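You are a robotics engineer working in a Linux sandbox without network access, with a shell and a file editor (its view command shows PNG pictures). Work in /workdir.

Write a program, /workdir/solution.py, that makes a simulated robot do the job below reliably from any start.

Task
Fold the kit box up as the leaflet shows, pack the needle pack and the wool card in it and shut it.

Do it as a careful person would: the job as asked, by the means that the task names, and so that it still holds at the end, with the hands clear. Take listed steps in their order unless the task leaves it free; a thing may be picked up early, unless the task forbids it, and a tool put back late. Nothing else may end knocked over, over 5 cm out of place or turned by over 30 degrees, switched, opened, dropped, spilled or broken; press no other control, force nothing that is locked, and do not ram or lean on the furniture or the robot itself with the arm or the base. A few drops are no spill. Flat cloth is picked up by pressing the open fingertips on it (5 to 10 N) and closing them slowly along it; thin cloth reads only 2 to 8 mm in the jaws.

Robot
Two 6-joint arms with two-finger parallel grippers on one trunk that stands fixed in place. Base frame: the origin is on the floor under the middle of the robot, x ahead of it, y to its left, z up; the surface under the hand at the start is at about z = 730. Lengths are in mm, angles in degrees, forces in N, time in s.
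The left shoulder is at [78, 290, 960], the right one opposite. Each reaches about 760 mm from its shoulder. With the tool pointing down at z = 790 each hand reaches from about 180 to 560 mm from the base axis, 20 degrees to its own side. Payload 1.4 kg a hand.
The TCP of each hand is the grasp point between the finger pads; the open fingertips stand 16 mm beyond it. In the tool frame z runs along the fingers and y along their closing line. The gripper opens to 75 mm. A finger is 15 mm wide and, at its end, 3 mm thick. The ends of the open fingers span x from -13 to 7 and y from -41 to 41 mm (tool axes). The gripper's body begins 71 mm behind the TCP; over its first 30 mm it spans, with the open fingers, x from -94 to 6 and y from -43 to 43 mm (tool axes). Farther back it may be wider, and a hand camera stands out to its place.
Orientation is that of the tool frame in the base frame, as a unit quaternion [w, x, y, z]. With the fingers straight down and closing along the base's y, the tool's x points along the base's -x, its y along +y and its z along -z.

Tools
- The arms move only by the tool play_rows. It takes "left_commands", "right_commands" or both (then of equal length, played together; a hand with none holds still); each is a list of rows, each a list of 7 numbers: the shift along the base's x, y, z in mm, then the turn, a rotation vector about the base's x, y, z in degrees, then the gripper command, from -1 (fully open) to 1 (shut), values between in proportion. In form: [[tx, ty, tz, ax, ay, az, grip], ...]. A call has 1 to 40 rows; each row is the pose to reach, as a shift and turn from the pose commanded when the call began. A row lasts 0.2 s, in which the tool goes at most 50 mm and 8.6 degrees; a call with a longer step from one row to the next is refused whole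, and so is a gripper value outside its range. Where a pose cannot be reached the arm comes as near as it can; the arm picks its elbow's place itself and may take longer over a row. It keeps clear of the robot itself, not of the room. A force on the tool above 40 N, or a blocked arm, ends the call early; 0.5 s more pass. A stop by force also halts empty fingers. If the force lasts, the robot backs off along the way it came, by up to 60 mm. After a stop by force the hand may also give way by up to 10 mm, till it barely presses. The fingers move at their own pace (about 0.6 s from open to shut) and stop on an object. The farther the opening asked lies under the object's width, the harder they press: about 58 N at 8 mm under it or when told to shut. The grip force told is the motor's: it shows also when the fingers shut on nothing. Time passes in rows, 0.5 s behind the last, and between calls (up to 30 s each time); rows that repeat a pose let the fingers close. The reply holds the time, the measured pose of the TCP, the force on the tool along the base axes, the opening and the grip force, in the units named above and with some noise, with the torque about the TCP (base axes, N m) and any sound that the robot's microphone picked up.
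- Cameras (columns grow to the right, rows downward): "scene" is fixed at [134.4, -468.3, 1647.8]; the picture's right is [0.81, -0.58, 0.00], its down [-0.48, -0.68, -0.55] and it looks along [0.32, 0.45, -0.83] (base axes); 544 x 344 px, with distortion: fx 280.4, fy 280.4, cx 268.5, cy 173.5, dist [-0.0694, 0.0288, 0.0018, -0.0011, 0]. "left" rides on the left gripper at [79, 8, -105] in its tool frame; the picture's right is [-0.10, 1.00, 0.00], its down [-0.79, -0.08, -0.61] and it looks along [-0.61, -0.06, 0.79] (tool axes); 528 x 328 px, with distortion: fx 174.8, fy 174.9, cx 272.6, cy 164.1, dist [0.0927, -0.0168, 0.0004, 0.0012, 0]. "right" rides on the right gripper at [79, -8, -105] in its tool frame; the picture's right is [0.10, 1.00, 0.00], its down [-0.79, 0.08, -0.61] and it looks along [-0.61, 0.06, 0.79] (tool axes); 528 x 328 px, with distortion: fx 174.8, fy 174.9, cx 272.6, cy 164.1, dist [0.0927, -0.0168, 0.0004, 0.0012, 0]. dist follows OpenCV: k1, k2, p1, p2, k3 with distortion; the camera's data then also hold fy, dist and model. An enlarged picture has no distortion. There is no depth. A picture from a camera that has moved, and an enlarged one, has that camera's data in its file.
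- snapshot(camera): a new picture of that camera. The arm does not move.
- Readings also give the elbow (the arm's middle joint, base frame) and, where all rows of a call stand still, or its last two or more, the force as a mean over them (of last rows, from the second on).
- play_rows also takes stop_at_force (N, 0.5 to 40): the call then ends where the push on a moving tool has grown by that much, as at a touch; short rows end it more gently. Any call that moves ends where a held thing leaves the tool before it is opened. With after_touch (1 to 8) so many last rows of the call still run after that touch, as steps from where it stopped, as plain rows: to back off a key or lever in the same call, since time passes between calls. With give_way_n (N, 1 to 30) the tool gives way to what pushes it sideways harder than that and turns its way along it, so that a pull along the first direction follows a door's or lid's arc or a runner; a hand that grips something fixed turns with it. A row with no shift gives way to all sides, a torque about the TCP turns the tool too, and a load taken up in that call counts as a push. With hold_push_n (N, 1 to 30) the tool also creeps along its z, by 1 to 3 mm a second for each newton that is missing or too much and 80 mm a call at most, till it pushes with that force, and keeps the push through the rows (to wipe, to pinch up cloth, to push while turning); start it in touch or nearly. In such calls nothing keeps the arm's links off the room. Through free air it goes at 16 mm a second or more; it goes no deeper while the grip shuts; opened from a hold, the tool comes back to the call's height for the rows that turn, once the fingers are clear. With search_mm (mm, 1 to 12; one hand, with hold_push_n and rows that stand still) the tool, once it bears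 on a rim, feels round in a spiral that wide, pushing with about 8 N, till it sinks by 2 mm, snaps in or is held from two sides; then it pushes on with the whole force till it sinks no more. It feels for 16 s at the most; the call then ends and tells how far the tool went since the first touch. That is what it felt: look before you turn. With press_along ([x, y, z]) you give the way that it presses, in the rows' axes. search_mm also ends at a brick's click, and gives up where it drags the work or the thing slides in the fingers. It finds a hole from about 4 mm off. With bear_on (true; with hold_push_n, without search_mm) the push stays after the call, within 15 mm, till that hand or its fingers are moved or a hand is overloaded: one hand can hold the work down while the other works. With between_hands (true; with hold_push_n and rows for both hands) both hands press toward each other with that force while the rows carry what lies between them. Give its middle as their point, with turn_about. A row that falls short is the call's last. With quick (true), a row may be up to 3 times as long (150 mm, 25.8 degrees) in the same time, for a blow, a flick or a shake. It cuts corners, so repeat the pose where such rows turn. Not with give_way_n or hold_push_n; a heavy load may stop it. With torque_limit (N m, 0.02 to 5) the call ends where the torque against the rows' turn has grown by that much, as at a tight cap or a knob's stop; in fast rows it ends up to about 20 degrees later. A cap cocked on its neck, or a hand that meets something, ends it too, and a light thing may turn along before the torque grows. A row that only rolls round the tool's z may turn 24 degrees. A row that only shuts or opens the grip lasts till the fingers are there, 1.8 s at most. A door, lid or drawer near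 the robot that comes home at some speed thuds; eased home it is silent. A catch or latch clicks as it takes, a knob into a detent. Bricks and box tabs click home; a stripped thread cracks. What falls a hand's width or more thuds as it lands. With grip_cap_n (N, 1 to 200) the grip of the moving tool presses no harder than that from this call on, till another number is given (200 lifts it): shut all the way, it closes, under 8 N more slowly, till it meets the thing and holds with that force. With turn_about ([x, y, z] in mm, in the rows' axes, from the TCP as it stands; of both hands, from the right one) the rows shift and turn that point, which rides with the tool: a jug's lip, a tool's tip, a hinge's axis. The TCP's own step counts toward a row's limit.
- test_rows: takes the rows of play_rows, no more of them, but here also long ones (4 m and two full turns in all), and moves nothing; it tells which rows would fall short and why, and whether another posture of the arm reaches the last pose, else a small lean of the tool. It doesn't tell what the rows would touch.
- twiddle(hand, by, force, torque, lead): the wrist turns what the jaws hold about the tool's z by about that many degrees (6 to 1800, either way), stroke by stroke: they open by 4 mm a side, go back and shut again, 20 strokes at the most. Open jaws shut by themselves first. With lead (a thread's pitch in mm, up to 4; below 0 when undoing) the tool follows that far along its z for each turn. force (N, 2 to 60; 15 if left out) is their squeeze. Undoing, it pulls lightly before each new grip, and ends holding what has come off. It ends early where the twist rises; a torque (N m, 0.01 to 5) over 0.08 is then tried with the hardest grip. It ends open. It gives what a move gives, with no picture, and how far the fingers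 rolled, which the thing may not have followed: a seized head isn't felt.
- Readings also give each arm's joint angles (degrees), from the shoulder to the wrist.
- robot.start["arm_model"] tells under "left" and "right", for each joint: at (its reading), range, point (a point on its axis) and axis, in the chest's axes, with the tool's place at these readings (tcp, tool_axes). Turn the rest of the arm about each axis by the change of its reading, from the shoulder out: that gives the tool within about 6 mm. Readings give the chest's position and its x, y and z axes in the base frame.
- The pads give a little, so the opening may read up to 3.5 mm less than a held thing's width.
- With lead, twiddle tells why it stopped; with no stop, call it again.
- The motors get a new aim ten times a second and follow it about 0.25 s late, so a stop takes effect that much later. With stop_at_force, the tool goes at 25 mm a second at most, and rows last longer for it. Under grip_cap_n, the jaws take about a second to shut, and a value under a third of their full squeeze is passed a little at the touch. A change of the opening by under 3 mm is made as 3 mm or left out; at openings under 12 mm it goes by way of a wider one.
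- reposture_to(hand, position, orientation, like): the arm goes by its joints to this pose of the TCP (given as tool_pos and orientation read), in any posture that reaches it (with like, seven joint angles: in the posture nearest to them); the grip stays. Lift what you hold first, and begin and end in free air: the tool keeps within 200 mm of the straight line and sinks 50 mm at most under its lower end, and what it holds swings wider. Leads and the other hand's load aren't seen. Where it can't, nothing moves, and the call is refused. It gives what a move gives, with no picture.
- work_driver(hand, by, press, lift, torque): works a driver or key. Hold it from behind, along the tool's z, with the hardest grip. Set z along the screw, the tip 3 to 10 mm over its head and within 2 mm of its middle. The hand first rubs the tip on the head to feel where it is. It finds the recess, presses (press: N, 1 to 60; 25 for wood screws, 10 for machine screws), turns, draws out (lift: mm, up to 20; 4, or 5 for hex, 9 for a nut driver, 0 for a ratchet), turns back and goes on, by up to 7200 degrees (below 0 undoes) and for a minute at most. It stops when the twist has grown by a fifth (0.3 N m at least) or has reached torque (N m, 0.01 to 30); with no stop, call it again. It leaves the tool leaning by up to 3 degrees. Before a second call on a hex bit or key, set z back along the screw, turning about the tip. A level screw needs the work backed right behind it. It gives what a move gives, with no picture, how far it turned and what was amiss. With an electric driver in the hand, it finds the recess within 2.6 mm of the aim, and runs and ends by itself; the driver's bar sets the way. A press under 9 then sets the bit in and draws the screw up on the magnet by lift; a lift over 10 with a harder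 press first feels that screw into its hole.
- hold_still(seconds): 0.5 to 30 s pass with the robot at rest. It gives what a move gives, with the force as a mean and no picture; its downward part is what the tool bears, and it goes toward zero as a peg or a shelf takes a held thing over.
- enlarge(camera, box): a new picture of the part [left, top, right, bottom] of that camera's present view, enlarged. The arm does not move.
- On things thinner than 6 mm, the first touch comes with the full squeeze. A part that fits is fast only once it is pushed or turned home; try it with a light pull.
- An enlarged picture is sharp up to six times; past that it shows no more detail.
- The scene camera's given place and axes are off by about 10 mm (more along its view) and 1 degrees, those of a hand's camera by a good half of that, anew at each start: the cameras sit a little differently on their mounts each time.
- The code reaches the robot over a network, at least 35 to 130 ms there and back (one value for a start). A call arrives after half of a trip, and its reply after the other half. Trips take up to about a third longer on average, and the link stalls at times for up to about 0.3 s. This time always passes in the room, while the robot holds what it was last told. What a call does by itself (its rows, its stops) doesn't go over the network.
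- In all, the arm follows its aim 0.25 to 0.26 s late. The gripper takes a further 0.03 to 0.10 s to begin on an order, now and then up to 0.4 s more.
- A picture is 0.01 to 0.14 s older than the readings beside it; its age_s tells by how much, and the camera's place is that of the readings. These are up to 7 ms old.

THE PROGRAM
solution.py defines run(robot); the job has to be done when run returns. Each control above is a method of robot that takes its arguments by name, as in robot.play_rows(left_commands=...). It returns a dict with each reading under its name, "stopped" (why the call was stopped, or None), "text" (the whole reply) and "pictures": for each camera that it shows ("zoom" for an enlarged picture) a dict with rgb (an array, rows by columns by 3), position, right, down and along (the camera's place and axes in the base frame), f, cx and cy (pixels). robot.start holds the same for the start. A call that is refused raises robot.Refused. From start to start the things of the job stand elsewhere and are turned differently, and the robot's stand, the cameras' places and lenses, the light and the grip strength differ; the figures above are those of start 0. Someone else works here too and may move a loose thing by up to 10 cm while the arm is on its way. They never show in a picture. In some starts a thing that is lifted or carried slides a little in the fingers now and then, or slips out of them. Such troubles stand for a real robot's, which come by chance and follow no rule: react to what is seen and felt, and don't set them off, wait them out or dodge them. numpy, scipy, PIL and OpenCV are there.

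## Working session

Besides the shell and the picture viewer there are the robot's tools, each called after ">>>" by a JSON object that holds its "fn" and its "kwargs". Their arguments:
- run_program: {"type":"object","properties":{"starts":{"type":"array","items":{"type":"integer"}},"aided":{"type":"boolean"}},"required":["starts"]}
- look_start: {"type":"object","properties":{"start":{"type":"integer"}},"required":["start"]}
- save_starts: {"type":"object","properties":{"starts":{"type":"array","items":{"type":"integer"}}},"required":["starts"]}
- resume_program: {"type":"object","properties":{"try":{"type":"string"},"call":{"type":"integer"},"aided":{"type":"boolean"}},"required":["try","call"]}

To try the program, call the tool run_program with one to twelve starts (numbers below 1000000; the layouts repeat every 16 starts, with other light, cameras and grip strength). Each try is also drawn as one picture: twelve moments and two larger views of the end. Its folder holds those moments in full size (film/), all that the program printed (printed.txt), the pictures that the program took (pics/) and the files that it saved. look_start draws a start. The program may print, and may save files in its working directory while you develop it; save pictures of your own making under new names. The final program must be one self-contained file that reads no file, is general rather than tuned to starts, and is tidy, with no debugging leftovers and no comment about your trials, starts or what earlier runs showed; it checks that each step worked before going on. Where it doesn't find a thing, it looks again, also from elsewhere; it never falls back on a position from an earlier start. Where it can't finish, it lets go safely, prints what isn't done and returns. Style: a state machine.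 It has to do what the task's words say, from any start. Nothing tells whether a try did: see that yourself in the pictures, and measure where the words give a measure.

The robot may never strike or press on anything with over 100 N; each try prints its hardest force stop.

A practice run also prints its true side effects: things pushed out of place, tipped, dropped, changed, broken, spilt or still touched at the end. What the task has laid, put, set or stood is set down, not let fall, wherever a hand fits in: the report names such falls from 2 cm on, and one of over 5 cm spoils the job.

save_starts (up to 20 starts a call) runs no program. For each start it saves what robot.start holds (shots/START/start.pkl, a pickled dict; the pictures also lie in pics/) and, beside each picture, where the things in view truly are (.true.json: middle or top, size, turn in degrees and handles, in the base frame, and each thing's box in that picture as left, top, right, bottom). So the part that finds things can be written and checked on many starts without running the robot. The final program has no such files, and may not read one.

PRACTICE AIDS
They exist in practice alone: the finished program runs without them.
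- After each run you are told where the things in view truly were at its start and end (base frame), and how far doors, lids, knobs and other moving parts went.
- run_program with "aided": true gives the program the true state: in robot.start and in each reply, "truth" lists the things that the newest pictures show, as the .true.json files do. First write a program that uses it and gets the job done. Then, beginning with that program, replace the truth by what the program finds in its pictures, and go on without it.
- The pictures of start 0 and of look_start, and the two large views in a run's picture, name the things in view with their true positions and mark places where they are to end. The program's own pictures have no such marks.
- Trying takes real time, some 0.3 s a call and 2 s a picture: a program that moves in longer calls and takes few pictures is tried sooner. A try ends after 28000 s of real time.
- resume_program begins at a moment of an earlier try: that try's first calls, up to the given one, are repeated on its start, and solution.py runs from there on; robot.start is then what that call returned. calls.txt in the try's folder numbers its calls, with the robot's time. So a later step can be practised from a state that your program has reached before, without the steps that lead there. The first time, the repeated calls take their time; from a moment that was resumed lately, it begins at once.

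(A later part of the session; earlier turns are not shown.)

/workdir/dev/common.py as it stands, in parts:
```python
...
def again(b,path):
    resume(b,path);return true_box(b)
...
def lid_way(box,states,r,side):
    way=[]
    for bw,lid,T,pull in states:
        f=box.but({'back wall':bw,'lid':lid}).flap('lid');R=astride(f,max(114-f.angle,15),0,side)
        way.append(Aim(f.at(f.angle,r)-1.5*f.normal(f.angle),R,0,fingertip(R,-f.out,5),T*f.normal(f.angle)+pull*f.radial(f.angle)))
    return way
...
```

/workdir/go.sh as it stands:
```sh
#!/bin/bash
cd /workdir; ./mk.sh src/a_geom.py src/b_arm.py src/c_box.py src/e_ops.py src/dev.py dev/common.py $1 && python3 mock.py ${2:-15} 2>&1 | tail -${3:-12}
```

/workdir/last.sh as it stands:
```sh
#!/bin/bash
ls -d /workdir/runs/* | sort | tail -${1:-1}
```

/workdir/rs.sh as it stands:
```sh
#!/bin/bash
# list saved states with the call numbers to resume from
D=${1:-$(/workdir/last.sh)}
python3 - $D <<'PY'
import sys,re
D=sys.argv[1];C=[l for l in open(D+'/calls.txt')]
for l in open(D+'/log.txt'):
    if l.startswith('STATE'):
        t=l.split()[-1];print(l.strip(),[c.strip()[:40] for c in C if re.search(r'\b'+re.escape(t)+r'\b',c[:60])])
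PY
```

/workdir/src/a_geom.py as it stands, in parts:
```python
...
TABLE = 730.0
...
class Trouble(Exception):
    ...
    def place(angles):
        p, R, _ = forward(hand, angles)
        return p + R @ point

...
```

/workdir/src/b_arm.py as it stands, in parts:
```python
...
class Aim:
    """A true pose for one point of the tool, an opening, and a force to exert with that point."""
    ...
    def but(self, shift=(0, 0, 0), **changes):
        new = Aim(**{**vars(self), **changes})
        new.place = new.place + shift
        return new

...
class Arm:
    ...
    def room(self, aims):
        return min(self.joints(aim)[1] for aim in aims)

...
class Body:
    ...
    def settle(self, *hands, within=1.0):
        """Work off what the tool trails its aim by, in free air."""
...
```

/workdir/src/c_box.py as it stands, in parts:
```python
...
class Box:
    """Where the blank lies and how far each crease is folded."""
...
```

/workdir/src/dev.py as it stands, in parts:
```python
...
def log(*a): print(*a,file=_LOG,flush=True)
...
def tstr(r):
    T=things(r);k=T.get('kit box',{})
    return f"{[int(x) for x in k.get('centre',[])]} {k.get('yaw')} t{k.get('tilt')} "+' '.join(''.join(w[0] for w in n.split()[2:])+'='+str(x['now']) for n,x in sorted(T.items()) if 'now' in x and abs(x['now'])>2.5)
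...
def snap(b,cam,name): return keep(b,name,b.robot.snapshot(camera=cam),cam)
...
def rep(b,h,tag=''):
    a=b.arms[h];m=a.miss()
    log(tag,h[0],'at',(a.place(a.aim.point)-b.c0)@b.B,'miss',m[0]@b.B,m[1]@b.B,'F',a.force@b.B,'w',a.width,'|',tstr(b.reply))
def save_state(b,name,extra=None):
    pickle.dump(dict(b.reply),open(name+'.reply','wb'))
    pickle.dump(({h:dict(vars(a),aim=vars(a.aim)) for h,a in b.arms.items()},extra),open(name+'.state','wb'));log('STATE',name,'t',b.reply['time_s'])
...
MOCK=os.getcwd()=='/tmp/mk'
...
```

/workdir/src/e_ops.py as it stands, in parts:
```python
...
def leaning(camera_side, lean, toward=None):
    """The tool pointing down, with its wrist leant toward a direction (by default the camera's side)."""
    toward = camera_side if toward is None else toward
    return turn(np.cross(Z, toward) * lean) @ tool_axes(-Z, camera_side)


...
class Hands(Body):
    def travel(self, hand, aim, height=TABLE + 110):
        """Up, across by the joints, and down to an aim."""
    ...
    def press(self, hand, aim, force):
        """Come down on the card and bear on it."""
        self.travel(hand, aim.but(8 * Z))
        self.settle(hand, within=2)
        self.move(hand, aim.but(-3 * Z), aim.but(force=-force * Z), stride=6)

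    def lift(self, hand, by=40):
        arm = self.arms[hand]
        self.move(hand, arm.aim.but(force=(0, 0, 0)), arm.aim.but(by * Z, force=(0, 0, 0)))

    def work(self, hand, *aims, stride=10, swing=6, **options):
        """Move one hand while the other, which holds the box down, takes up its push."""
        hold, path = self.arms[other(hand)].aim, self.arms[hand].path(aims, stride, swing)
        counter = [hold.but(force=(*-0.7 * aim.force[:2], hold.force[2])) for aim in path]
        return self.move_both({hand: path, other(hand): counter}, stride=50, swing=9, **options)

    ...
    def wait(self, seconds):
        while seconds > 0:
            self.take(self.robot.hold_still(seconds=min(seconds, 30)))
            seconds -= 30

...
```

```bash
cd /workdir && cat src/e_ops.py src/dev.py
```

```text
# ---------------------------------------------------------------- handling the card

def fingertip(R, toward, width):
    """The tool point at the end of the pad of the finger that lies toward a direction."""
    return vec(0, np.sign(R[:, 1] @ toward) * width / 2, 16)


def leaning(camera_side, lean, toward=None):
    """The tool pointing down, with its wrist leant toward a direction (by default the camera's side)."""
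    toward = camera_side if toward is None else toward
    return turn(np.cross(Z, toward) * lean) @ tool_axes(-Z, camera_side)


def astride(crease, roll, tilt, camera_side):
    """The tool with its jaws across a crease, leant out over the flap by roll and along the crease by tilt."""
    along = np.cross(Z, crease.out)
    return turn(along * roll) @ leaning(along * np.sign(along @ camera_side), tilt)


def lowest(R, width):
    """The lowest corner of the fingertips."""
    return min((vec(x, y, 16) for x in (-6, 6) for y in (-width / 2 - 3, width / 2 + 3)), key=lambda p: R[2] @ p)


def bulk(hand, aim):
    """Balls (x, y, z, radius) that cover the hand and the forearm."""
    half = aim.width / 2
    tool = [(x, side * y, z, radius) for side in (1, -1) for x, y, z, radius in (
        (0, half + 2, 10, 7), (-10, half + 4, -12, 16), (-14, half + 10, -48, 22), (-50, half + 10, -48, 22),
        (-18, 25, -86, 30), (-70, 25, -86, 32))]
    tool = vec(*tool, (-44, 0, -125, 38), (79, 0, -105, 25), (40, 0, -100, 12))
    tool[:, :3] = aim.tcp + tool[:, :3] @ aim.R.T
    _, elbow, wrist, centre = forward(hand, inverse(hand, aim.tcp, aim.R)[0])[2]
    return vec(*tool, (*centre, 70), (*wrist, 68), *[(*(wrist + (elbow - wrist) * t), 50) for t in (0.3, 0.6, 1)])


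def gap(one, two):
    return np.min(np.linalg.norm(one[:, None, :3] - two[:, :3], axis=2) - one[:, None, 3] - two[:, 3])


def other(hand):
    return HANDS[1 - HANDS.index(hand)]


class Hands(Body):
    def travel(self, hand, aim, height=TABLE + 110):
        """Up, across by the joints, and down to an aim."""
        arm = self.arms[hand]
        arm.trim[:] = 0
        here = arm.aim.about(aim.point).but(force=(0, 0, 0))
        start, end = (a.but(Z * max(0, height - a.place[2])) for a in (here, aim))
        q0, q1 = arm.joints(start)[0], arm.joints(end)[0]
        way = [start]
        for t in np.linspace(0, 1, int(abs(q1 - q0).max() / 12) + 2)[1:-1]:
            step = Aim(*arm.true_pose(q0 + (q1 - q0) * t, 0, arm.errors), aim.width, np.zeros(3)).about(aim.point)
            way.append(step.but(Z * max(0, min(start.place[2], end.place[2]) - step.place[2])))
        self.move(hand, *way, end, aim, stride=40, swing=7)

    def press(self, hand, aim, force):
        """Come down on the card and bear on it."""
        self.travel(hand, aim.but(8 * Z))
        self.settle(hand, within=2)
        self.move(hand, aim.but(-3 * Z), aim.but(force=-force * Z), stride=6)

    def lift(self, hand, by=40):
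        arm = self.arms[hand]
        self.move(hand, arm.aim.but(force=(0, 0, 0)), arm.aim.but(by * Z, force=(0, 0, 0)))

    def work(self, hand, *aims, stride=10, swing=6, **options):
        """Move one hand while the other, which holds the box down, takes up its push."""
        hold, path = self.arms[other(hand)].aim, self.arms[hand].path(aims, stride, swing)
        counter = [hold.but(force=(*-0.7 * aim.force[:2], hold.force[2])) for aim in path]
        return self.move_both({hand: path, other(hand): counter}, stride=50, swing=9, **options)

    def best_hold(self, hand, places, work):
        """The way to bear on one of these places that keeps the hand farthest from the other one's work."""
        busy = np.vstack([bulk(other(hand), aim) for aim in work])
        home = np.degrees(np.arctan2(*(arm_foot(hand) - places[0])[1::-1]))
        options = []
        for place in places:
            for side in range(-90, 91, 30):
                for lean in (0, 15, 30):
                    R = leaning(heading(home + side), lean)
                    aim = Aim(place, R, 0, vec(6 * (lean > 0), 0, 16))
                    room = self.arms[hand].room([aim, aim.but(90 * Z)])
                    if room > 8:
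                        options.append((min(gap(bulk(hand, aim), busy), 60) + 0.3 * min(room, 30), aim))
        score, aim = max(options, key=lambda option: option[0])
        log('hold', hand, round(score), (aim.place - self.c0) @ self.B, aim.R[:, 2])
        return aim

    def prise(self, hand, crease, side, tilt, start, roll, wait=1):
        """Pinch a low flap between its edge and its crease, and roll it up. True if it came along."""
        arm = self.arms[hand]
        inward, corner = -crease.out, vec(6 * np.sign(tilt), 0, 0)
        span = crease.length * cosd(start) + 6
        R = astride(crease, 3, tilt, side)
        inner = Aim(crease.point + 8 * inward + CARD / 2 * Z, R, span + 10, fingertip(R, inward, span + 10) + corner)
        self.travel(hand, inner.but(6 * Z), TABLE + 25 + crease.length * sind(start))
        self.settle(hand, within=1.2)
        self.move(hand, inner.but(-3 * Z), inner.but(force=-2 * Z), stride=6)
        self.move(hand, arm.aim.about(TIP + corner).but(width=span, force=-2 * Z), grip_cap_n=16)
        pivot = arm.aim.about(fingertip(R, inward, span - 4) + corner).but(force=-24 * Z)
        self.move(hand, pivot.about(TIP + corner))
        before = self.grip(hand, 0)
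        self.move(hand, pivot.but(R=astride(crease, -roll, tilt, side), width=0))
        self.take(self.robot.hold_still(seconds=wait))
        rep(self, hand, f'rolled from {before}')
        held = arm.width > before - 10
        self.move(hand, arm.aim.but(force=-3 * Z), arm.aim.but(6 * Z, force=(0, 0, 0), width=OPEN))
        self.move(hand, inner.but(45 * Z, width=OPEN))
        return held

    def along_flap(self, crease, side, tilt, angle, depth, width=0, force=(0, 0, 0)):
        return Aim(crease.at(angle, crease.length - depth), astride(crease, 90 - angle, tilt, side), width,
                   TIP + vec(6 * np.sign(tilt), 0, 0), force)

    def seize(self, hand, crease, side, tilt, start, slope, depth=22):
        """Take a flap by its faces, which turns it to the slope of the fingers. Gives how deep it is held."""
        arm = self.arms[hand]
        edge = crease.at(start, crease.length) - CARD / 2 * crease.normal(start)
        along, across = crease.radial(slope), crease.normal(slope)
        reach = (edge - crease.point) @ along
        overlap = min(max(depth - crease.length + reach, 15), (edge[2] - TABLE - 2) / sind(slope))
        half = overlap * np.tan(np.radians(slope - start)) / 2
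        first = self.along_flap(crease, side, tilt, slope, depth).but(
            place=edge - overlap * along + half * across, width=2 * abs(half) + 22)
        self.travel(hand, first.but((overlap + 8) * along), edge[2] + 15)
        self.settle(hand, within=2)
        self.move(hand, first, stride=12)
        self.settle(hand, within=1.2)
        self.grip(hand, 0, cap=20)
        rep(self, hand, 'closed')
        depth = overlap
        if arm.width < 5:
            depth = crease.length - (arm.place(first.point)[2] - crease.point[2]) / sind(slope)
            depth = np.clip(depth, overlap - 4, overlap + 12)
        self.move(hand, self.along_flap(crease, side, tilt, slope, depth), stride=10, grip_cap_n=200)
        rep(self, hand, f'seized {depth:.0f}')
        return depth

    def twist(self, hand, crease, side, tilt, depth, start, end, force=2):
        angles = np.linspace(start, end, int(abs(end - start) / 6) + 2)[1:]
        self.move(hand, *[self.along_flap(crease, side, tilt, angle, depth, force=-force * Z) for angle in angles])
        rep(self, hand, f'twisted {end}')

    def let_go(self, hand, width=30, by=45):
        arm = self.arms[hand]
        self.move(hand, arm.aim.but(force=(0, 0, 0), width=width))
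        self.move(hand, arm.aim.but(-by * arm.aim.R[:, 2]))
        log('  free', tstr(self.reply))

    def wait(self, seconds):
        while seconds > 0:
            self.take(self.robot.hold_still(seconds=min(seconds, 30)))
            seconds -= 30

    def ear_way(self, hand, box, name, end=157):
        """The poses that take an ear from above and turn it in, with the camera on the side that suits the arm."""
        side, start = PANELS[name][0], box.angles[name]
        box = box.but({side: np.clip(box.angles[side], 80, 89)})
        crease, axis = box.crease(name), box.crease(side).radial(box.angles[side])
        ways = []
        for ahead in range(0, 61, 10):
            for facing, radius in ((-1, 43), (1, 47)):
                way = [Aim(crease.at(angle, radius) + 6 * axis, tool_axes(-axis, facing * crease.radial(angle)), 0)
                       for angle in np.linspace(start + ahead, end, 16)]
                aside = max(0, crease.length * sind(ahead) - 22)
                ways.append([way[0].but(-aside * crease.normal(start + ahead), width=min(40 + ahead, OPEN))] + way)
        return max(ways, key=lambda way: min(self.arms[hand].room(way), 4))

    def fold_ear(self, hand, way, wait):
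        self.travel(hand, way[0].but(-28 * way[0].R[:, 2]), TABLE + 75)
        self.settle(hand, within=2)
        self.move(hand, way[0], stride=14)
        self.move(hand, way[1].but(width=12))
        self.grip(hand, 0, cap=30)
        rep(self, hand, 'ear closed')
        self.move(hand, *way[1:], swing=8)
        self.wait(wait)
        rep(self, hand, 'ear in')
        turned = [np.linalg.norm(rotvec(aim.R @ way[-1].R.T)) for aim in way]
        self.move(hand, *[aim for aim, angle in zip(way[::-1], turned[::-1]) if angle < 68], swing=8)
        self.let_go(hand, 20, 35)

    def follow(self, hand, flaps, side, tilt, depth, force=2):
        self.move(hand, *[self.along_flap(flap, side, tilt, flap.angle, depth, force=-force * Z) for flap in flaps])
        rep(self, hand, f'followed {flaps[-1].angle:.0f}')

    def pull_way(self, box, shift, depth, slope):
        """Holding the inner wall, draw the front wall up against the ears."""
        way, start = [], box.angles["front wall"]
        for t in np.linspace(0, 1, 13)[1:]:
            angle = start + (90 - start) * t
            folded = box.but({"front wall": angle})
            inner = folded.flap("inner wall", shift)
            R = astride(inner, (90 - slope) * (1 - t) - 10 * t, 0, -box.away)
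            wall = folded.flap("front wall")
            way.append(Aim(inner.point, R, 0, TIP + (inner.length - depth) * Z,
                           (0.5 + 4.3 * t) * wall.normal(angle) - 3.5 * (1 - t) * wall.radial(angle)))
        return way

    def roll_over(self, box, shift):
        """The ways that cup the hinge and carry it over the ears, and that squeeze the inner wall home."""
        rest, slope = box.angles["front wall"], box.flap("inner wall").angle
        inward, way = box.back, []

        def touches(front, total, low, high):
            folded = box.but({"front wall": front, "wall top": 10, "inner wall": total - front - 10})
            wall, inner = folded.flap("front wall", shift), folded.flap("inner wall", shift)
            return (wall.at(front, low) - CARD / 2 * wall.normal(front),
                    inner.at(total, high) - CARD / 2 * inner.normal(total), inner)

        for t in np.linspace(0, 1, 7):
            total = slope + (152 - slope) * t
            _, touch, inner = touches(rest + (60 - rest) * t, total, 0, 28 + 3 * t)
            R = astride(inner, 45, 0, -box.away)
            way.append(Aim(touch, R, 42, fingertip(R, inward, 44), 1.8 * t * inner.normal(total)))
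        for front, push in ((68, 2), (76, 3.3), (84, 4.5)):
            touch, _, inner = touches(front, 165, 36, 0)
            way.append(Aim(touch, R, 42, fingertip(R, -inward, 42), push * inward - 1.5 * Z))
        squeeze = []
        for front, total, push, down in ((84, 180, 4, 3), (84, 200, 4.6, 3.5), (84, 220, 5.2, 3.5), (85, 240, 5.8, 3),
                                         (86, 255, 6.2, 2)):
            back, touch, inner = touches(front, total, 34, 28)
            across = touch - back
            lean = max(0, np.degrees(np.arctan2(across[2], across @ inward)))
            squeeze.append(Aim((back + touch) / 2, astride(inner, lean, 0, -box.away), np.linalg.norm(across),
                               force=push * inward - down * Z))
        return way, squeeze

    def sweep_way(self, flap, side, end, depth=11):
        """With the back of the shut fingers, turn a standing flap over by its edge, then by its face."""
        R, way = astride(flap, 0, 0, side), []
        for angle in np.linspace(flap.angle, end, 14):
            if angle < 90:
                point, radius = fingertip(R, -flap.out, 10) - depth * Z, flap.length
            else:
                point, radius = fingertip(R, -flap.out, 7), flap.length - depth
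            moment = min(4 * (angle - flap.angle), 35 + 1.65 * angle)
            way.append(Aim(flap.at(angle, radius) - CARD / 2 * flap.normal(angle), R, 0, point,
                           moment / radius * flap.normal(angle)))
        return way


import pickle,os
from PIL import Image
np.set_printoptions(precision=1,suppress=True,linewidth=220)
_LOG=open('log.txt','w')
def log(*a): print(*a,file=_LOG,flush=True)
def things(r):
    t=r.get('truth',[]);t=t['things'] if isinstance(t,dict) else t
    return {x['name']:x for x in t}
def tstr(r):
    T=things(r);k=T.get('kit box',{})
    return f"{[int(x) for x in k.get('centre',[])]} {k.get('yaw')} t{k.get('tilt')} "+' '.join(''.join(w[0] for w in n.split()[2:])+'='+str(x['now']) for n,x in sorted(T.items()) if 'now' in x and abs(x['now'])>2.5)
_take=Body.take
def take(s,r):
    odd=[l for l in r['text'].split('\n') if l and not l.startswith(('time_s','left_','right_','chest ','left joints allow','right joints allow','taken','stops so far'))]
    if odd or r.get('stopped'): log('NOTE',r.get('stopped'),[o[:150] for o in odd if not o.startswith('stopped')])
    if getattr(s,'strict',True) and 'approached as far' in r['text']: raise Trouble('short')
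    return _take(s,r)
Body.take=take
def keep(b,name,r,key):
    p=r['pictures'][key];Image.fromarray(p['rgb']).save(name+'.png')
    pickle.dump({'pic':p,'truth':r.get('truth'),'arms':{h:dict(vars(a),aim=None) for h,a in b.arms.items()}},open(name+'.pkl','wb'));b.seen=r;return r
def snap(b,cam,name): return keep(b,name,b.robot.snapshot(camera=cam),cam)
def proj(c,P):
    Q=(np.asarray(P,float)-c['position'])@np.array([c['right'],c['down'],c['along']]).T
    return Q[:2]/Q[2]*c['f']+[c['cx'],c['cy']],Q[2]
def zoomat(b,P,half,name):
    if not hasattr(b,'scene'): b.scene=b.robot.snapshot(camera='scene')['pictures']['scene']
    c=b.scene;(u,v),d=proj(c,P);h=half*c['f']/d;H,W=c['rgb'].shape[:2]
    return keep(b,name,b.robot.enlarge(camera='scene',box=[int(x) for x in(max(0,u-h*1.58),max(0,v-h),min(W,u+h*1.58),min(H,v+h))]),'zoom')
def tbox(b,r=None):
    k=things(r or b.reply).get('kit box')
    if k: b.c0=vec(*k['centre'][:2],TABLE);b.B=turn(Z*k['yaw'])
def rep(b,h,tag=''):
    a=b.arms[h];m=a.miss()
    log(tag,h[0],'at',(a.place(a.aim.point)-b.c0)@b.B,'miss',m[0]@b.B,m[1]@b.B,'F',a.force@b.B,'w',a.width,'|',tstr(b.reply))
def save_state(b,name,extra=None):
    pickle.dump(dict(b.reply),open(name+'.reply','wb'))
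    pickle.dump(({h:dict(vars(a),aim=vars(a.aim)) for h,a in b.arms.items()},extra),open(name+'.state','wb'));log('STATE',name,'t',b.reply['time_s'])
def load_state(b,path):
    d,extra=pickle.load(open(path,'rb'))
    for h,v in d.items(): vars(b.arms[h]).update(v);b.arms[h].aim=Aim(**v['aim'])
    return extra
def resume(b,path):
    extra=load_state(b,'/workdir/runs/'+path+'.state');tbox(b,b.robot.start);return extra
MOCK=os.getcwd()=='/tmp/mk'
def true_box(b,old=None):
    if MOCK and old: return old
    T=things(b.reply);k=T['kit box'];box=Box(k['centre'][0],k['centre'][1],k['yaw'],old.angles if old else None)
    for n in CREASES:
        if 'kit box '+n in T: box.angles[n]=T['kit box '+n]['now']
    tbox(b);return box
def start15(robot):
    b=Hands(robot);tbox(b,robot.start)
    C=pickle.load(open('/workdir/cal2.pkl','rb'))
    for h in HANDS: b.arms[h].errors=C['runs/009_start15/',h];b.arms[h].aim=Aim(*b.arms[h].pose(),75,np.zeros(3))
    return b
def exerted(arm):
    """force from joint deflection"""
    qc=inverse(arm.hand,*arm.command)[0];t=np.radians(qc-arm.q-FRICTION_LAG*arm.drift)*STIFFNESS
    J=np.array([torques(arm.hand,arm.q,arm.aim.point,e) for e in np.eye(3)]).T
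    w=np.array([1,.4,.4,2,2,2.])
    return np.linalg.lstsq(J*w[:,None],t*w,rcond=None)[0]
```

```bash
cd /workdir && cat dev/common.py dev/e39.py mock.py lg.sh
```

```text
def up(b,box,h,name,sh,side,tilt,rolls,slope):
    for r in rolls:
        for k in range(3):
            box=true_box(b,box);ok=b.prise(h,box.crease(name,sh),side,tilt,max(0,box.angles[name]),r);log(ok,tstr(b.reply))
            if ok or MOCK: break
        box.angles[name]=(box.angles[name]+r)*.4
    box=true_box(b,box);cr=box.crease(name,sh)
    return box,cr,b.seize(h,cr,side,tilt,box.angles[name],slope)

def shift(b,box,h,name,goal,sh=30):
    box=true_box(b,box);a=box.angles[name];d=b.seize(h,box.crease(name,sh*box.back),box.back*(1 if h=='left' else -1),0,a,90)
    box=Box(*goal,box.angles)
    b.move(h,b.along_flap(box.crease(name,sh*box.back),box.back*(1 if h=='left' else -1),0,88,d),stride=15,swing=4);b.settle(h,within=2);b.let_go(h);return true_box(b,box)
def again(b,path):
    resume(b,path);return true_box(b)
def ratchet(b,hand,crease,side,tilt,start,d,rolls,caps,N=24):
    arm=b.arms[hand];inward=-crease.out;corner=vec(6*np.sign(tilt),0,0)
    span=crease.length*cosd(start)+d;wide=min(span+11,OPEN);R=astride(crease,3,tilt,side)
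    def stand(w,roll,force,middle=False):
        Rr=astride(crease,-roll,tilt,side);a=Aim(crease.point+d*inward+CARD/2*Z,Rr,w,fingertip(Rr,inward,w)+corner,-force*Z)
        return a.about(TIP+corner) if middle else a
    first=stand(wide,-3,0,True).but(2*inward)
    b.travel(hand,first.but(6*Z),TABLE+25+crease.length*sind(start));b.settle(hand,within=1.2)
    b.move(hand,first.but(-3*Z),first.but(force=-2*Z),stride=6)
    b.move(hand,stand(wide-4,-3,2,True),grip_cap_n=caps[0])
    for i,(roll,cap) in enumerate(zip(rolls,caps)):
        b.move(hand,stand(min(span+3,wide),-3 if i==0 else 0,N,i==0))
        b.move(hand,arm.aim.but(width=0),grip_cap_n=cap);before=arm.width
        b.move(hand,*[bearable(arm,stand(before-4,r,N)).but(width=0) for r in np.linspace(0,roll,6)[1:]],swing=8);b.wait(1);log('  N',arm.aim.force)
        rep(b,hand,f'rolled from {before}')
        b.move(hand,stand(min(span+3,wide),roll,8))
    b.move(hand,arm.aim.but(force=-3*Z),arm.aim.but(6*Z,force=(0,0,0),width=OPEN));b.move(hand,arm.aim.but(50*Z));log(' free',tstr(b.reply))
def bearable(arm,aim,limit=82):
    q=arm.joints(aim)[0];d=np.degrees(torques(arm.hand,q,aim.point,aim.force)/STIFFNESS)
    return aim.but(force=aim.force*min(1,limit/np.linalg.norm(forward(arm.hand,q+d)[0]-forward(arm.hand,q)[0])))
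def pad_way(flap,side,tilt,end,w=55):
    R=astride(flap,0,tilt,side);way=[];L=flap.length;depth=min(11,L*sind(flap.angle)-4);tip=fingertip(R,flap.out,w)+vec(6*np.sign(tilt),0,0)
    for a in np.linspace(flap.angle,end,int((end-flap.angle)/8)+2):
        point,r=(tip-depth*Z,L) if a<90 else (tip,L-depth)
        M=min(6*(a-flap.angle),35+1.65*a)
        way.append(Aim(flap.at(a,r)-CARD/2*flap.normal(a),R,w,point,M/r*flap.normal(a)-np.clip((70-a)/10,0,3)*flap.radial(a)))
    return way
def stroke_way(flap,side,tilt,top,end,N):
    L,start=flap.length,max(flap.angle,0);inward=-flap.out;corner=vec(6*np.sign(tilt),0,0)
    low=start<18
    d=min(L,(64 if low else 67)-L*cosd(max(0,start-8)),10+start)
    def stand(roll,w,squeeze=0):
        R=astride(flap,-roll,tilt,side)
        return Aim(flap.point+d*inward+(1.5+3*sind(max(roll,0)))*Z,R,w-squeeze,fingertip(R,inward,w)+corner,-N*Z)
    top=min(top,np.degrees(np.arcsin(min(1,(L-9)/d))))
    h=min(L*sind(start),20);rolls=np.linspace(-3 if low else 0,top,60)
    first=next(r for r in rolls if low or L*sind(start-r)-d*sind(r)<=h+.1)
    way=[]
    for r in np.linspace(first,top,int((top-first)/7)+2):
        rise=min(L,h+d*sind(r));way.append(stand(r,np.sqrt(L*L-rise*rise)+d*cosd(r)+1.5,14 if low else 9))
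    wide=min(OPEN,way[0].width+(14 if low else 9)+12);opened=stand(first,wide)
    if rise>L*sind(55):
        end=min(end,top+np.degrees(np.arccos(np.clip((2.4-d*cosd(top))/L,-1,1)))+4)
        last=(d*sind(end)+1.5-3*sind(top)*-cosd(end))/sind(end-top)
        way+=[stand(top,w) for w in np.linspace(way[-1].width,last,4)[1:]]
    return opened,way,stand(top,OPEN)
def stroke(b,hand,flap,side,tilt,top,end,N,cap):
    arm=b.arms[hand];opened,way,after=stroke_way(flap,side,tilt,top,end,N)
    if len(way)<9 and flap.angle<27: way=[bearable(arm,a,85) for a in way];after=bearable(arm,after,85);N=-opened.force[2];opened=bearable(arm,opened,80)
    first=opened.but(force=(0,0,0))
    if flap.angle<18: first=first.about(vec(first.point[0],0,16));way[0]=way[0].about(first.point)
    b.travel(hand,first.but(6*Z),TABLE+25+flap.length*sind(max(flap.angle,0)));b.settle(hand,within=1.2)
    b.move(hand,first.but(-3*Z),first.but(force=-N/3*Z),stride=9);b.move(hand,first.but(force=opened.force))
    b.move(hand,way[0],grip_cap_n=cap)
    for i in range(1,len(way),2): b.move(hand,*way[i:i+2],swing=8)
    b.wait(3 if len(way)>8 else .5)
    rep(b,hand,'held')
    b.move(hand,after.but(force=after.force*.55));b.move(hand,after.but(force=-2*Z));b.move(hand,after.but(8*Z,force=(0,0,0)),after.but(55*Z,force=(0,0,0)));log(' free',tstr(b.reply))
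def park(b,h): b.travel(h,Aim(vec(300,300 if h=='left' else -300,900),leaning(-X,0),40))
def commanded(arm,aim):
    q=arm.joints(aim)[0];return q+np.degrees(torques(arm.hand,q,aim.point,aim.force)/STIFFNESS)
def spare(arm,aims):
    out=[]
    for a in aims:
        q=commanded(arm,a);c=vec(*forward(arm.hand,q)[2][2:])
        out+=[arm.joints(a)[1],np.min(q-JOINT_RANGE[:,0]),np.min(JOINT_RANGE[:,1]-q),np.hypot(c[:,0]-140,np.maximum(abs(c[:,2]-910)-20,0)).min()-85]
    return min(out)
def best_stroke(b,h,flap,end,N,sides=(1,-1)):
    along=np.cross(Z,flap.out);best=[]
    for side in[along*k for k in sides]:
        for tilt in(0,15):
            for top in(45,39,33,28) if flap.angle>=27 else(33,28):
                o,way,after=stroke_way(flap,side,tilt,top,end,N);r=spare(b.arms[h],[o,o.but(60*Z,force=(0,0,0)),way[len(way)//2],way[-1],after.but(55*Z,force=(0,0,0))])
                best.append((min(r,8)*5+top-.2*tilt+.05*min(r,40),side,tilt,top))
    s=max(best,key=lambda x:x[0]);log('stroke',*s);return s[1:]
def lid_way(box,states,r,side):
    way=[]
    for bw,lid,T,pull in states:
        f=box.but({'back wall':bw,'lid':lid}).flap('lid');R=astride(f,max(114-f.angle,15),0,side)
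        way.append(Aim(f.at(f.angle,r)-1.5*f.normal(f.angle),R,0,fingertip(R,-f.out,5),T*f.normal(f.angle)+pull*f.radial(f.angle)))
    return way
def wing_way(box,name,bw,lid,lead):
    B=box.but({'back wall':bw,'lid':lid,name:90});c=B.crease(name);f=B.flap('lid');along=f.radial(f.angle);n=f.normal(f.angle)
    return Aim(c.point+10*along+22*n,tool_axes(-n*cosd(lead)-along*sind(lead),along),0)
def run(robot):
    b=Hands(robot);box=again(b,'058_start15/winged');h='left';o='right';side=-box.away
    if MOCK: box=Box(411,-39,-3,box.angles).but({'left side':89,'right side':89,'left back ear':80,'right back ear':83,'left lid wing':83,'lid flap':87})
    names=[f'{s} back ear' for s in('left','right')];ways=[b.ear_way(h,box,n) for n in names];log([(b.arms[h].room(w),w[0].width) for w in ways])
    b.press(o,Aim(box.place(0,-73,55),leaning(side,20,-box.back),0),12)
    for n in names:
        box=true_box(b,box);b.fold_ear(h,b.ear_way(h,box,n),5)
    b.lift(o,50);park(b,o)
    for name,sh,end,sides in(('left lid wing',-10*Y,167,(-1,)),('lid flap',-15*X,173,(1,-1))):
        box=true_box(b,box);f=box.flap(name,sh);stroke(b,h,f,*best_stroke(b,h,f,end,25,sides),end,25,20)
    save_state(b,'winged');box=true_box(b,box);sh=-15*box.away
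    b.press(o,Aim(box.place(0,-10,3),leaning(side,20,-box.back),0),12)
    name='right lid wing';way=[wing_way(box,name,a,min(a/2,8),22) for a in np.linspace(0,44,8)];log([round(b.arms[h].room([a])) for a in way])
    b.travel(h,way[0].but(-32*way[0].R[:,2],width=26),TABLE+70);b.settle(h,within=2);b.move(h,way[0].but(width=26));b.grip(h,0,cap=30)
    b.move(h,*way[:4]);rep(b,h,'lift');b.move(h,*way[4:]);b.wait(2);rep(b,h,'lift')
    b.move(h,*way[6:2:-1]);b.let_go(h,22,45)
    box=true_box(b,box)
    if MOCK: box.angles['back wall']=22
    bw,lid=box.angles['back wall'],box.angles['lid'];R=astride(box.flap('lid'),48,0,side);way=[]
    for a in np.linspace(bw,91,8):
        f=box.but({'back wall':a,'lid':lid+min(9,(a-bw)/3)}).flap('lid',sh);n=f.normal(f.angle);slope=max(62,f.angle)
        way.append(Aim(f.at(f.angle,143)-1.5*n-20*f.radial(slope),R,0,fingertip(R,-box.back,6),min((a-bw)/20,1.3)*n-np.clip((55-f.angle)/10,0,2)*f.radial(f.angle)))
    b.travel(h,way[0].but(25*box.back,force=(0,0,0)),TABLE+150);b.settle(h,within=2);b.work(h,*way[:4],stride=25);rep(b,h,'half');b.work(h,*way[4:],stride=25);b.wait(4);rep(b,h,'upright')
    b.work(h,*[w.but(force=w.force*.3) for w in way[:1:-1]],stride=25);b.move(h,b.arms[h].aim.but(40*box.back,force=(0,0,0)));b.lift(o,90);log(tstr(b.reply));save_state(b,'open')
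"""dry run of solution.py on an ideal arm: catches typos, reach and arm-arm problems. usage: mock.py start | mock.py run/state"""
import sys,pickle,json,glob,os,copy,runpy,numpy as np
from scipy.spatial.transform import Rotation as Ro
os.makedirs('/tmp/mk',exist_ok=True);os.chdir('/tmp/mk')
G=runpy.run_path('/workdir/solution.py')
class Robot:
    class Refused(Exception): pass
    def __init__(s,a):
        if a.isdigit():
            s.start=pickle.load(open(f'/workdir/shots/{a}/start.pkl','rb'))
            T={}
            for f in glob.glob(f'/workdir/shots/{a}/pics/*.true.json'):
                t=json.load(open(f));T.update({x['name']:x for x in(t['things'] if isinstance(t,dict) else t)})
            s.start['truth']=list(T.values())
        else: s.start=pickle.load(open(f'/workdir/runs/{a}.reply','rb'))
        s.r=dict(s.start);s.r['text']='';s.r['stopped']=None;s.n=0;s.seen=set()
        s.pics=s.start.get('pictures') or pickle.load(open('/workdir/shots/15/start.pkl','rb'))['pictures']
    def play_rows(s,left_commands=None,right_commands=None,**k):
        s.n+=1;P={h:G['read_pose'](s.r,h) for h in G['HANDS']};C={'left':left_commands,'right':right_commands};Q=dict(P)
        for i in range(len(left_commands or right_commands)):
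            for h,c in C.items():
                if c: Q[h]=(P[h][0]+c[i][:3],G['turn'](c[i][3:6])@P[h][1]);s.r[h+'_width']=(1-c[i][6])*37.5
            B={h:G['bulk'](h,G['Aim'](*Q[h],s.r[h+'_width'],np.zeros(3))) for h in Q}
            g=G['gap'](B['left'],B['right']);line=[f.lineno for f in __import__('traceback').extract_stack() if f.name=='run'][-1]
            if g<0 and (line,'g') not in s.seen: print('call',s.n,'line',line,'arms gap',round(g));s.seen.add((line,'g'))
            for h in Q:
                c=B[h][15:17];d=np.hypot(np.maximum(c[:,0]-140,0),np.maximum(np.maximum(890-c[:,2],c[:,2]-930),0)).min()
                if d<85 and (line,h) not in s.seen: print('call',s.n,'line',line,h,'near body',round(d));s.seen.add((line,h))
                if (B[h][2:6,2]-B[h][2:6,3]*.6).min()<725 and (line,h,'t') not in s.seen: print('call',s.n,'line',line,h,'low');s.seen.add((line,h,'t'))
        for h in Q:
            x,y,z,w=Ro.from_matrix(Q[h][1]).as_quat();s.r[h+'_tool_pos']=list(Q[h][0]);s.r[h+'_orientation']=[w,x,y,z]
        return dict(s.r)
    def hold_still(s,**k): return dict(s.r)
    def snapshot(s,camera): return dict(s.r,pictures=s.pics)
    def enlarge(s,camera,box): return dict(s.r,pictures={'zoom':s.pics[camera]})
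r=Robot(sys.argv[1]);G['run'](r);print('mock ok',r.n,'calls')
#!/bin/bash
# log of last run, optionally without some angle names: lg.sh 'lbe|rbe'
cd /workdir; sed -E "s/ (${1:-xxx})=[-0-9.]+//g; s/\[ +/[/g; s/ +/ /g" $(./last.sh)/log.txt; ./rs.sh | sed 's/ s play_rows//'
```

```bash
cd /workdir && sed -i "s/name='right lid wing';way=/name='left lid wing';way=/" dev/e39.py && ./go.sh dev/e39.py 058_start15/winged && cat /tmp/mk/log.txt | cut -c1-150 | grep -v '^ *free' | tail -22
```

```text
call 25 line 842 arms gap -2
call 38 line 845 left low
mock ok 89 calls
[(np.float64(37.01964515110804), 40), (np.float64(18.94761104992358), 40)]
ear closed l at [-47.2  83.1  29.1] miss [ 2.5 -2.2  5.7] [-0.  -0.1  0.6] F [ 0.  -0.4 -1. ] w 0.0 | [411, -39, 732] -3.0 t0 fw=89.5 lbe=79.5 lfe=89.
ear in l at [-69.7  32.3  39. ] miss [-0.5  1.5 -4.7] [-0.2 -0.3  0.6] F [ 0.  -0.4 -1. ] w 0.0 | [411, -39, 732] -3.0 t0 fw=89.5 lbe=79.5 lfe=89.6 ll
ear closed l at [31.6 85.  18.7] miss [ 8.8 -5.9 16.1] [-0.3 -2.1 -0.8] F [ 0.  -0.4 -1. ] w 0.0 | [411, -39, 732] -3.0 t0 fw=89.5 lbe=79.5 lfe=89.6 l
ear in l at [60.  32.7 20. ] miss [ 8.7 -2.5 14.3] [-0.9 -0.1 -0.7] F [ 0.  -0.4 -1. ] w 0.0 | [411, -39, 732] -3.0 t0 fw=89.5 lbe=79.5 lfe=89.6 llw=8
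stroke 70.41258529503293 [ 0.1  1.  -0. ] 15 33
held l at [ -7.9 205.9 -78.4] miss [-30.   -2.9  83. ] [1.5 8.3 3.8] F [ 0.  -0.4 -1. ] w 13.506587636777532 | [411, -39, 732] -3.0 t0 fw=89.5 lbe=79.
stroke 85.53918553244267 [-1.   0.1  0. ] 0 45
held l at [ -25.8  185.5 -103.5] miss [ 10.8  42.2 108.6] [14.7  4.2 -8.8] F [ 0.  -0.4 -1. ] w 5.7270843817316255 | [411, -39, 732] -3.0 t0 fw=89.5 l
STATE winged t 967.1
[42, 47, 50, 42, 35, 27, 19, 10]
lift l at [-86.  200.7  74.7] miss [ 4.  -0.7  6.1] [-0.2 -1.  -1.3] F [ 0.  -0.4 -1. ] w 0.0 | [411, -39, 732] -3.0 t0 fw=89.5 lbe=79.5 lfe=89.6 llw=
lift l at [-86.1 155.1 119.6] miss [ 4.1 -0.4  6.1] [-0.1 -0.4 -1.7] F [ 0.  -0.4 -1. ] w 0.0 | [411, -39, 732] -3.0 t0 fw=89.5 lbe=79.5 lfe=89.6 llw=
half l at [-17.  162.3 153.3] miss [ 2.   7.9 -5.5] [ 2.5  0.7 -0. ] F [ 0.  -0.4 -1. ] w 0.0 | [411, -39, 732] -3.0 t0 fw=89.5 lbe=79.5 lfe=89.6 llw=
upright l at [-17.8  48.9 168.7] miss [2.8 6.6 5.2] [ 1.4  0.1 -0.2] F [ 0.  -0.4 -1. ] w 0.0 | [411, -39, 732] -3.0 t0 fw=89.5 lbe=79.5 lfe=89.6 llw=
[411, -39, 732] -3.0 t0 fw=89.5 lbe=79.5 lfe=89.6 llw=83.5 ls=89.4 lf=87.0 rbe=83.1 rlw=88.4 rs=89.2 wt=80.7
STATE open t 967.1
```

>>> {"fn": "resume_program", "kwargs": {"try": "058_start15", "call": 610, "aided": true}}

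```text
start 15: the program ran to its end; ended at 1115 s after 85 calls; force stops 0; side effects: none; picture: runs/059_start15/film.png
truly, at the start (base frame, mm): kit box middle [443.0, 50.0, 731.0], turned -23.0 degrees; needle pack middle [490.0, -221.0, 740.0], turned -45.0 degrees; kit box inside top [443.0, 52.0, 733.0], turned -23.0 degrees; wool card middle [515.0, 435.0, 739.0], turned -1.0 degrees; kit box left back ear middle [379.0, 187.0, 731.0], turned to 0.0 degrees (shut 90.0, open 0.0); kit box left lid wing middle [427.0, 276.0, 731.0], turned to 0.0 degrees (shut 90.0, open 0.0); kit box back wall middle [482.0, 144.0, 731.0], turned to -0.0 degrees (shut 90.0, open 0.0); kit box left side middle [339.0, 93.0, 731.0], turned to -0.0 degrees (shut 90.0, open 0.0); kit box lid middle [520.0, 234.0, 731.0], turned to 0.0 degrees (shut 90.0, open 0.0); kit box left front ear middle [300.0, -1.0, 731.0], turned to -0.0 degrees (shut 90.0, open 0.0); kit box inner wall middle [381.0, -97.0, 731.0], turned to -0.0 degrees (shut 90.0, open 0.0); kit box wall top middle [392.0, -71.0, 731.0], turned to -0.0 degrees (shut 90.0, open 0.0); kit box front wall middle [403.0, -44.0, 731.0], turned to -0.0 degrees (shut 90.0, open 0.0); kit box lid flap middle [556.0, 319.0, 731.0], turned to 0.0 degrees (shut 90.0, open 0.0); kit box right back ear middle [585.0, 100.0, 731.0], turned to 0.0 degrees (shut 90.0, open 0.0); kit box right lid wing middle [615.0, 197.0, 731.0], turned to 0.0 degrees (shut 90.0, open 0.0)
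truly, at the end (base frame, mm): kit box middle [410.0, -38.0, 731.0], turned -3.0 degrees; needle pack middle [489.0, -231.0, 740.0], turned -39.0 degrees; kit box inside top [410.0, -37.0, 733.0], turned -3.0 degrees; wool card middle [515.0, 435.0, 739.0], turned -1.0 degrees; kit box wall top middle [407.0, -112.0, 783.0], turned to 80.9 degrees (shut 90.0, open 0.0); kit box lid flap middle [419.0, 166.0, 874.0], turned to 100.4 degrees (shut 90.0, open 0.0); kit box inner wall middle [407.0, -108.0, 758.0], turned to 98.2 degrees (shut 90.0, open 0.0); kit box front wall middle [406.0, -115.0, 757.0], turned to 89.5 degrees (shut 90.0, open 0.0); kit box lid middle [417.0, 130.0, 813.0], turned to 0.4 degrees (shut 90.0, open 0.0); kit box left front ear middle [349.0, -109.0, 757.0], turned to 89.6 degrees (shut 90.0, open 0.0); kit box left side middle [323.0, -34.0, 757.0], turned to 89.3 degrees (shut 90.0, open 0.0); kit box right side middle [496.0, -42.0, 757.0], turned to 89.5 degrees (shut 90.0, open 0.0); kit box left back ear middle [355.0, 37.0, 757.0], turned to 90.4 degrees (shut 90.0, open 0.0); kit box right back ear middle [471.0, 31.0, 757.0], turned to 92.7 degrees (shut 90.0, open 0.0); kit box left lid wing middle [335.0, 123.0, 830.0], turned to 90.1 degrees (shut 90.0, open 0.0); kit box back wall middle [414.0, 57.0, 749.0], turned to 41.6 degrees (shut 90.0, open 0.0)
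truly, parts that move: kit box left back ear turns from 90 (shut) to 0 (open) degrees: 0 at the start, 0 to 157 on the way, 90.4 at the end; kit box left lid wing turns from 90 (shut) to 0 (open) degrees: 0 at the start, 0 to 163.2 on the way, 90.1 at the end; kit box back wall turns from 90 (shut) to 0 (open) degrees: -0 at the start, -0.7 to 90.5 on the way, 41.6 at the end; kit box left side turns from 90 (shut) to 0 (open) degrees: -0 at the start, -0 to 89.6 on the way, 89.3 at the end; kit box lid turns from 90 (shut) to 0 (open) degrees: 0 at the start, -1.2 to 13.2 on the way, 0.4 at the end; kit box left front ear turns from 90 (shut) to 0 (open) degrees: -0 at the start, -0 to 89.6 on the way, 89.6 at the end; kit box inner wall turns from 90 (shut) to 0 (open) degrees: -0 at the start, -0 to 98.5 on the way, 98.2 at the end; kit box wall top turns from 90 (shut) to 0 (open) degrees: -0 at the start, -0 to 80.9 on the way, 80.9 at the end
```

```bash
cd /workdir && ./lg.sh 'lfe|rfe|fw|wt|iw|ls|rs'
```

```text
[(np.float64(37.0213467360997), 40), (np.float64(18.94761104992358), 40)]
ear closed l at [-44.9 80.3 33.1] miss [0.1 0.9 1.6] [0.5 0.1 0.2] F [0.1 -0.5 0.6] w 2.3 | [411, -39, 731] -3.0 t0 lbe=80.0 llw=83.5 lf=87.0 rbe=83.1 rlw=88.4
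ear in l at [-70.4 32.5 33.6] miss [0.1 1.3 0.7] [0. -0.4 -0. ] F [1.4 -1. -0.8] w 2.3 | [411, -39, 732] -3.0 t0 lbe=157.0 llw=83.5 lf=87.0 rbe=83.1 rlw=88.4
 free [411, -39, 731] -3.0 t0 lbe=90.5 llw=83.5 lf=87.0 rbe=83.1 rlw=88.4
ear closed l at [39.9 78.7 33.5] miss [0.5 0.4 1.3] [-0.1 -0.2 0.1] F [0.7 0. 0.5] w 2.3 | [411, -39, 731] -3.0 t0 lbe=90.5 llw=83.5 lf=87.0 rbe=83.1 rlw=88.4
ear in l at [68.6 28.6 33.7] miss [0.1 1.5 0.6] [0.3 0.4 -0.1] F [2.4 -0.6 1.2] w 2.3 | [411, -39, 732] -3.0 t0 lbe=90.5 llw=83.5 lf=87.0 rbe=156.7 rlw=88.4
 free [411, -39, 732] -3.0 t0 lbe=90.5 llw=83.5 lf=87.0 rbe=92.8 rlw=88.4
stroke 70.41460459674032 [0.1 1. -0. ] 15 33
held l at [-40.9 204.4 -3. ] miss [3.1 -1.4 7.3] [0.2 -1. 0.4] F [-0.7 -0.7 25.1] w 14.2 | [410, -39, 732] -3.0 t0 lbe=90.5 llw=163.2 lf=87.0 rbe=92.8 rlw=88.4
 free [410, -39, 732] -3.0 t0 lbe=90.5 llw=91.8 lf=87.0 rbe=92.8 rlw=88.4
stroke 85.54541501313017 [-1. 0.1 0. ] 0 45
held l at [-14.2 222.8 -2.7] miss [-0.7 5. 7.8] [2.3 0.8 -1.1] F [0.7 0.5 26.2] w 5.3 | [410, -38, 732] -3.0 t0 lbe=90.5 llw=91.8 lf=172.0 rbe=92.8 rlw=88.4
 free [410, -38, 732] -3.0 t0 lbe=90.5 llw=91.8 lf=100.4 rbe=92.8 rlw=88.4
STATE winged t 1065.8
[42, 47, 51, 42, 35, 27, 19, 10]
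lift l at [-84. 201.5 78. ] miss [2. -1.5 2.7] [-0.3 -0.4 -0.5] F [-2.1 0.7 -1.1] w 2.3 | [410, -38, 731] -3.0 t0 bw=15.4 lbe=90.5 llw=90.5 l=11.4 lf=100.4 rbe=92.8 rlw=88.4
lift l at [-84.4 157.5 123.7] miss [2.4 -2.9 2.1] [-0.5 -0.3 -0.7] F [-0.7 2.4 -0.1] w 2.3 | [410, -38, 731] -3.0 t0 bw=38.9 lbe=90.5 llw=90.6 l=13.1 lf=100.4 rbe=92.8 rlw=88.4
 free [410, -38, 731] -3.0 t0 bw=10.9 lbe=90.5 llw=90.1 lf=100.4 rbe=92.8 rlw=88.4
half l at [-18.3 187. 130.6] miss [3.3 3.2 2.8] [0.9 -0.7 0.1] F [1. 0.3 -1.4] w 0.0 | [410, -38, 731] -3.0 t0 bw=42.5 lbe=90.4 llw=90.1 l=9.9 lf=100.4 rbe=92.8 rlw=88.3
upright l at [-17.8 52.9 177.2] miss [2.8 5.4 -3. ] [1.3 0.1 0.3] F [-1.4 0.9 0.2] w 0.0 | [410, -38, 731] -3.0 t0 bw=90.5 lbe=90.4 llw=90.1 l=9.7 lf=100.4 rbe=92.7 rlw=88.3
[410, -38, 731] -3.0 t0 bw=41.6 lbe=90.4 llw=90.1 lf=100.4 rbe=92.7 rlw=88.3
STATE open t 1114.8
STATE winged t 1065.8 ['670 1065.8']
STATE open t 1114.8 ['695 1114.8']
```

View /workdir/runs/059_start15/film.png

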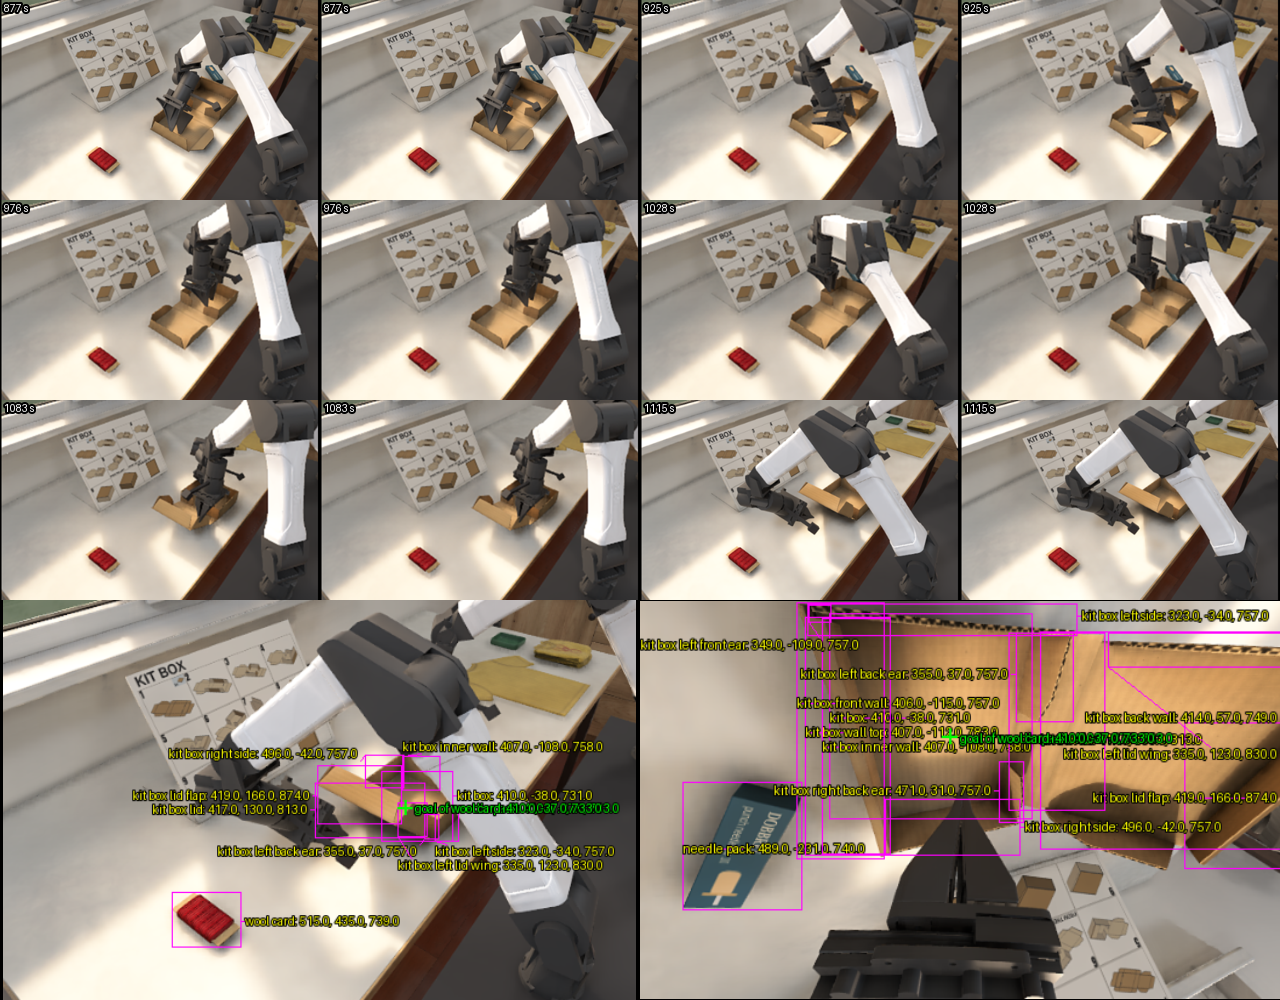

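```bash
cd /workdir && cat > dev/e40.py <<'E'
def run(robot):
    b=Hands(robot);box=again(b,'059_start15/open');h='left';o='right';side=-box.away
    if MOCK: box=Box(410,-38,-3,box.angles).but({'back wall':42,'lid':0})
    st=[(48,0,0,0),(62,3,1,0),(76,6,2,0),(87,10,3,0),(89,25,4,.5),(89,38,4.5,2),(89,50,5,2),(89,60,5.5,2),(89,68,6,2),(89,74,6.3,2),(89,80,6.6,2),(89,86,7,2),(89,90,8,2)]
    way=lid_way(box,st,33,side);log([round(b.arms[h].room([a])) for a in way])
    b.press(o,Aim(box.place(0,-74.5,55),leaning(side,35,-box.back),0),12)
    b.travel(h,way[0].but(30*box.back,force=(0,0,0)),TABLE+90);b.settle(h,within=2)
    for i,(s,a) in enumerate(zip(st,way)):
        b.work(h,a,stride=12);rep(b,h,str(s[:2]))
        if i in(5,8,10): snap(b,'right',f'r{i}')
        if i==5: save_state(b,'half')
    b.wait(3);rep(b,h,'shut');snap(b,'right','r12');b.lift(o,60)
    save_state(b,'pressed');b.lift(h,50);log(tstr(b.reply));b.wait(10);log(tstr(b.reply));snap(b,'right','r13')
E
./go.sh dev/e40.py 059_start15/open && head -1 /tmp/mk/log.txt
```

```text
mock ok 26 calls
[22, 39, 52, 40, 39, 39, 39, 40, 40, 41, 41, 42, 42]
```

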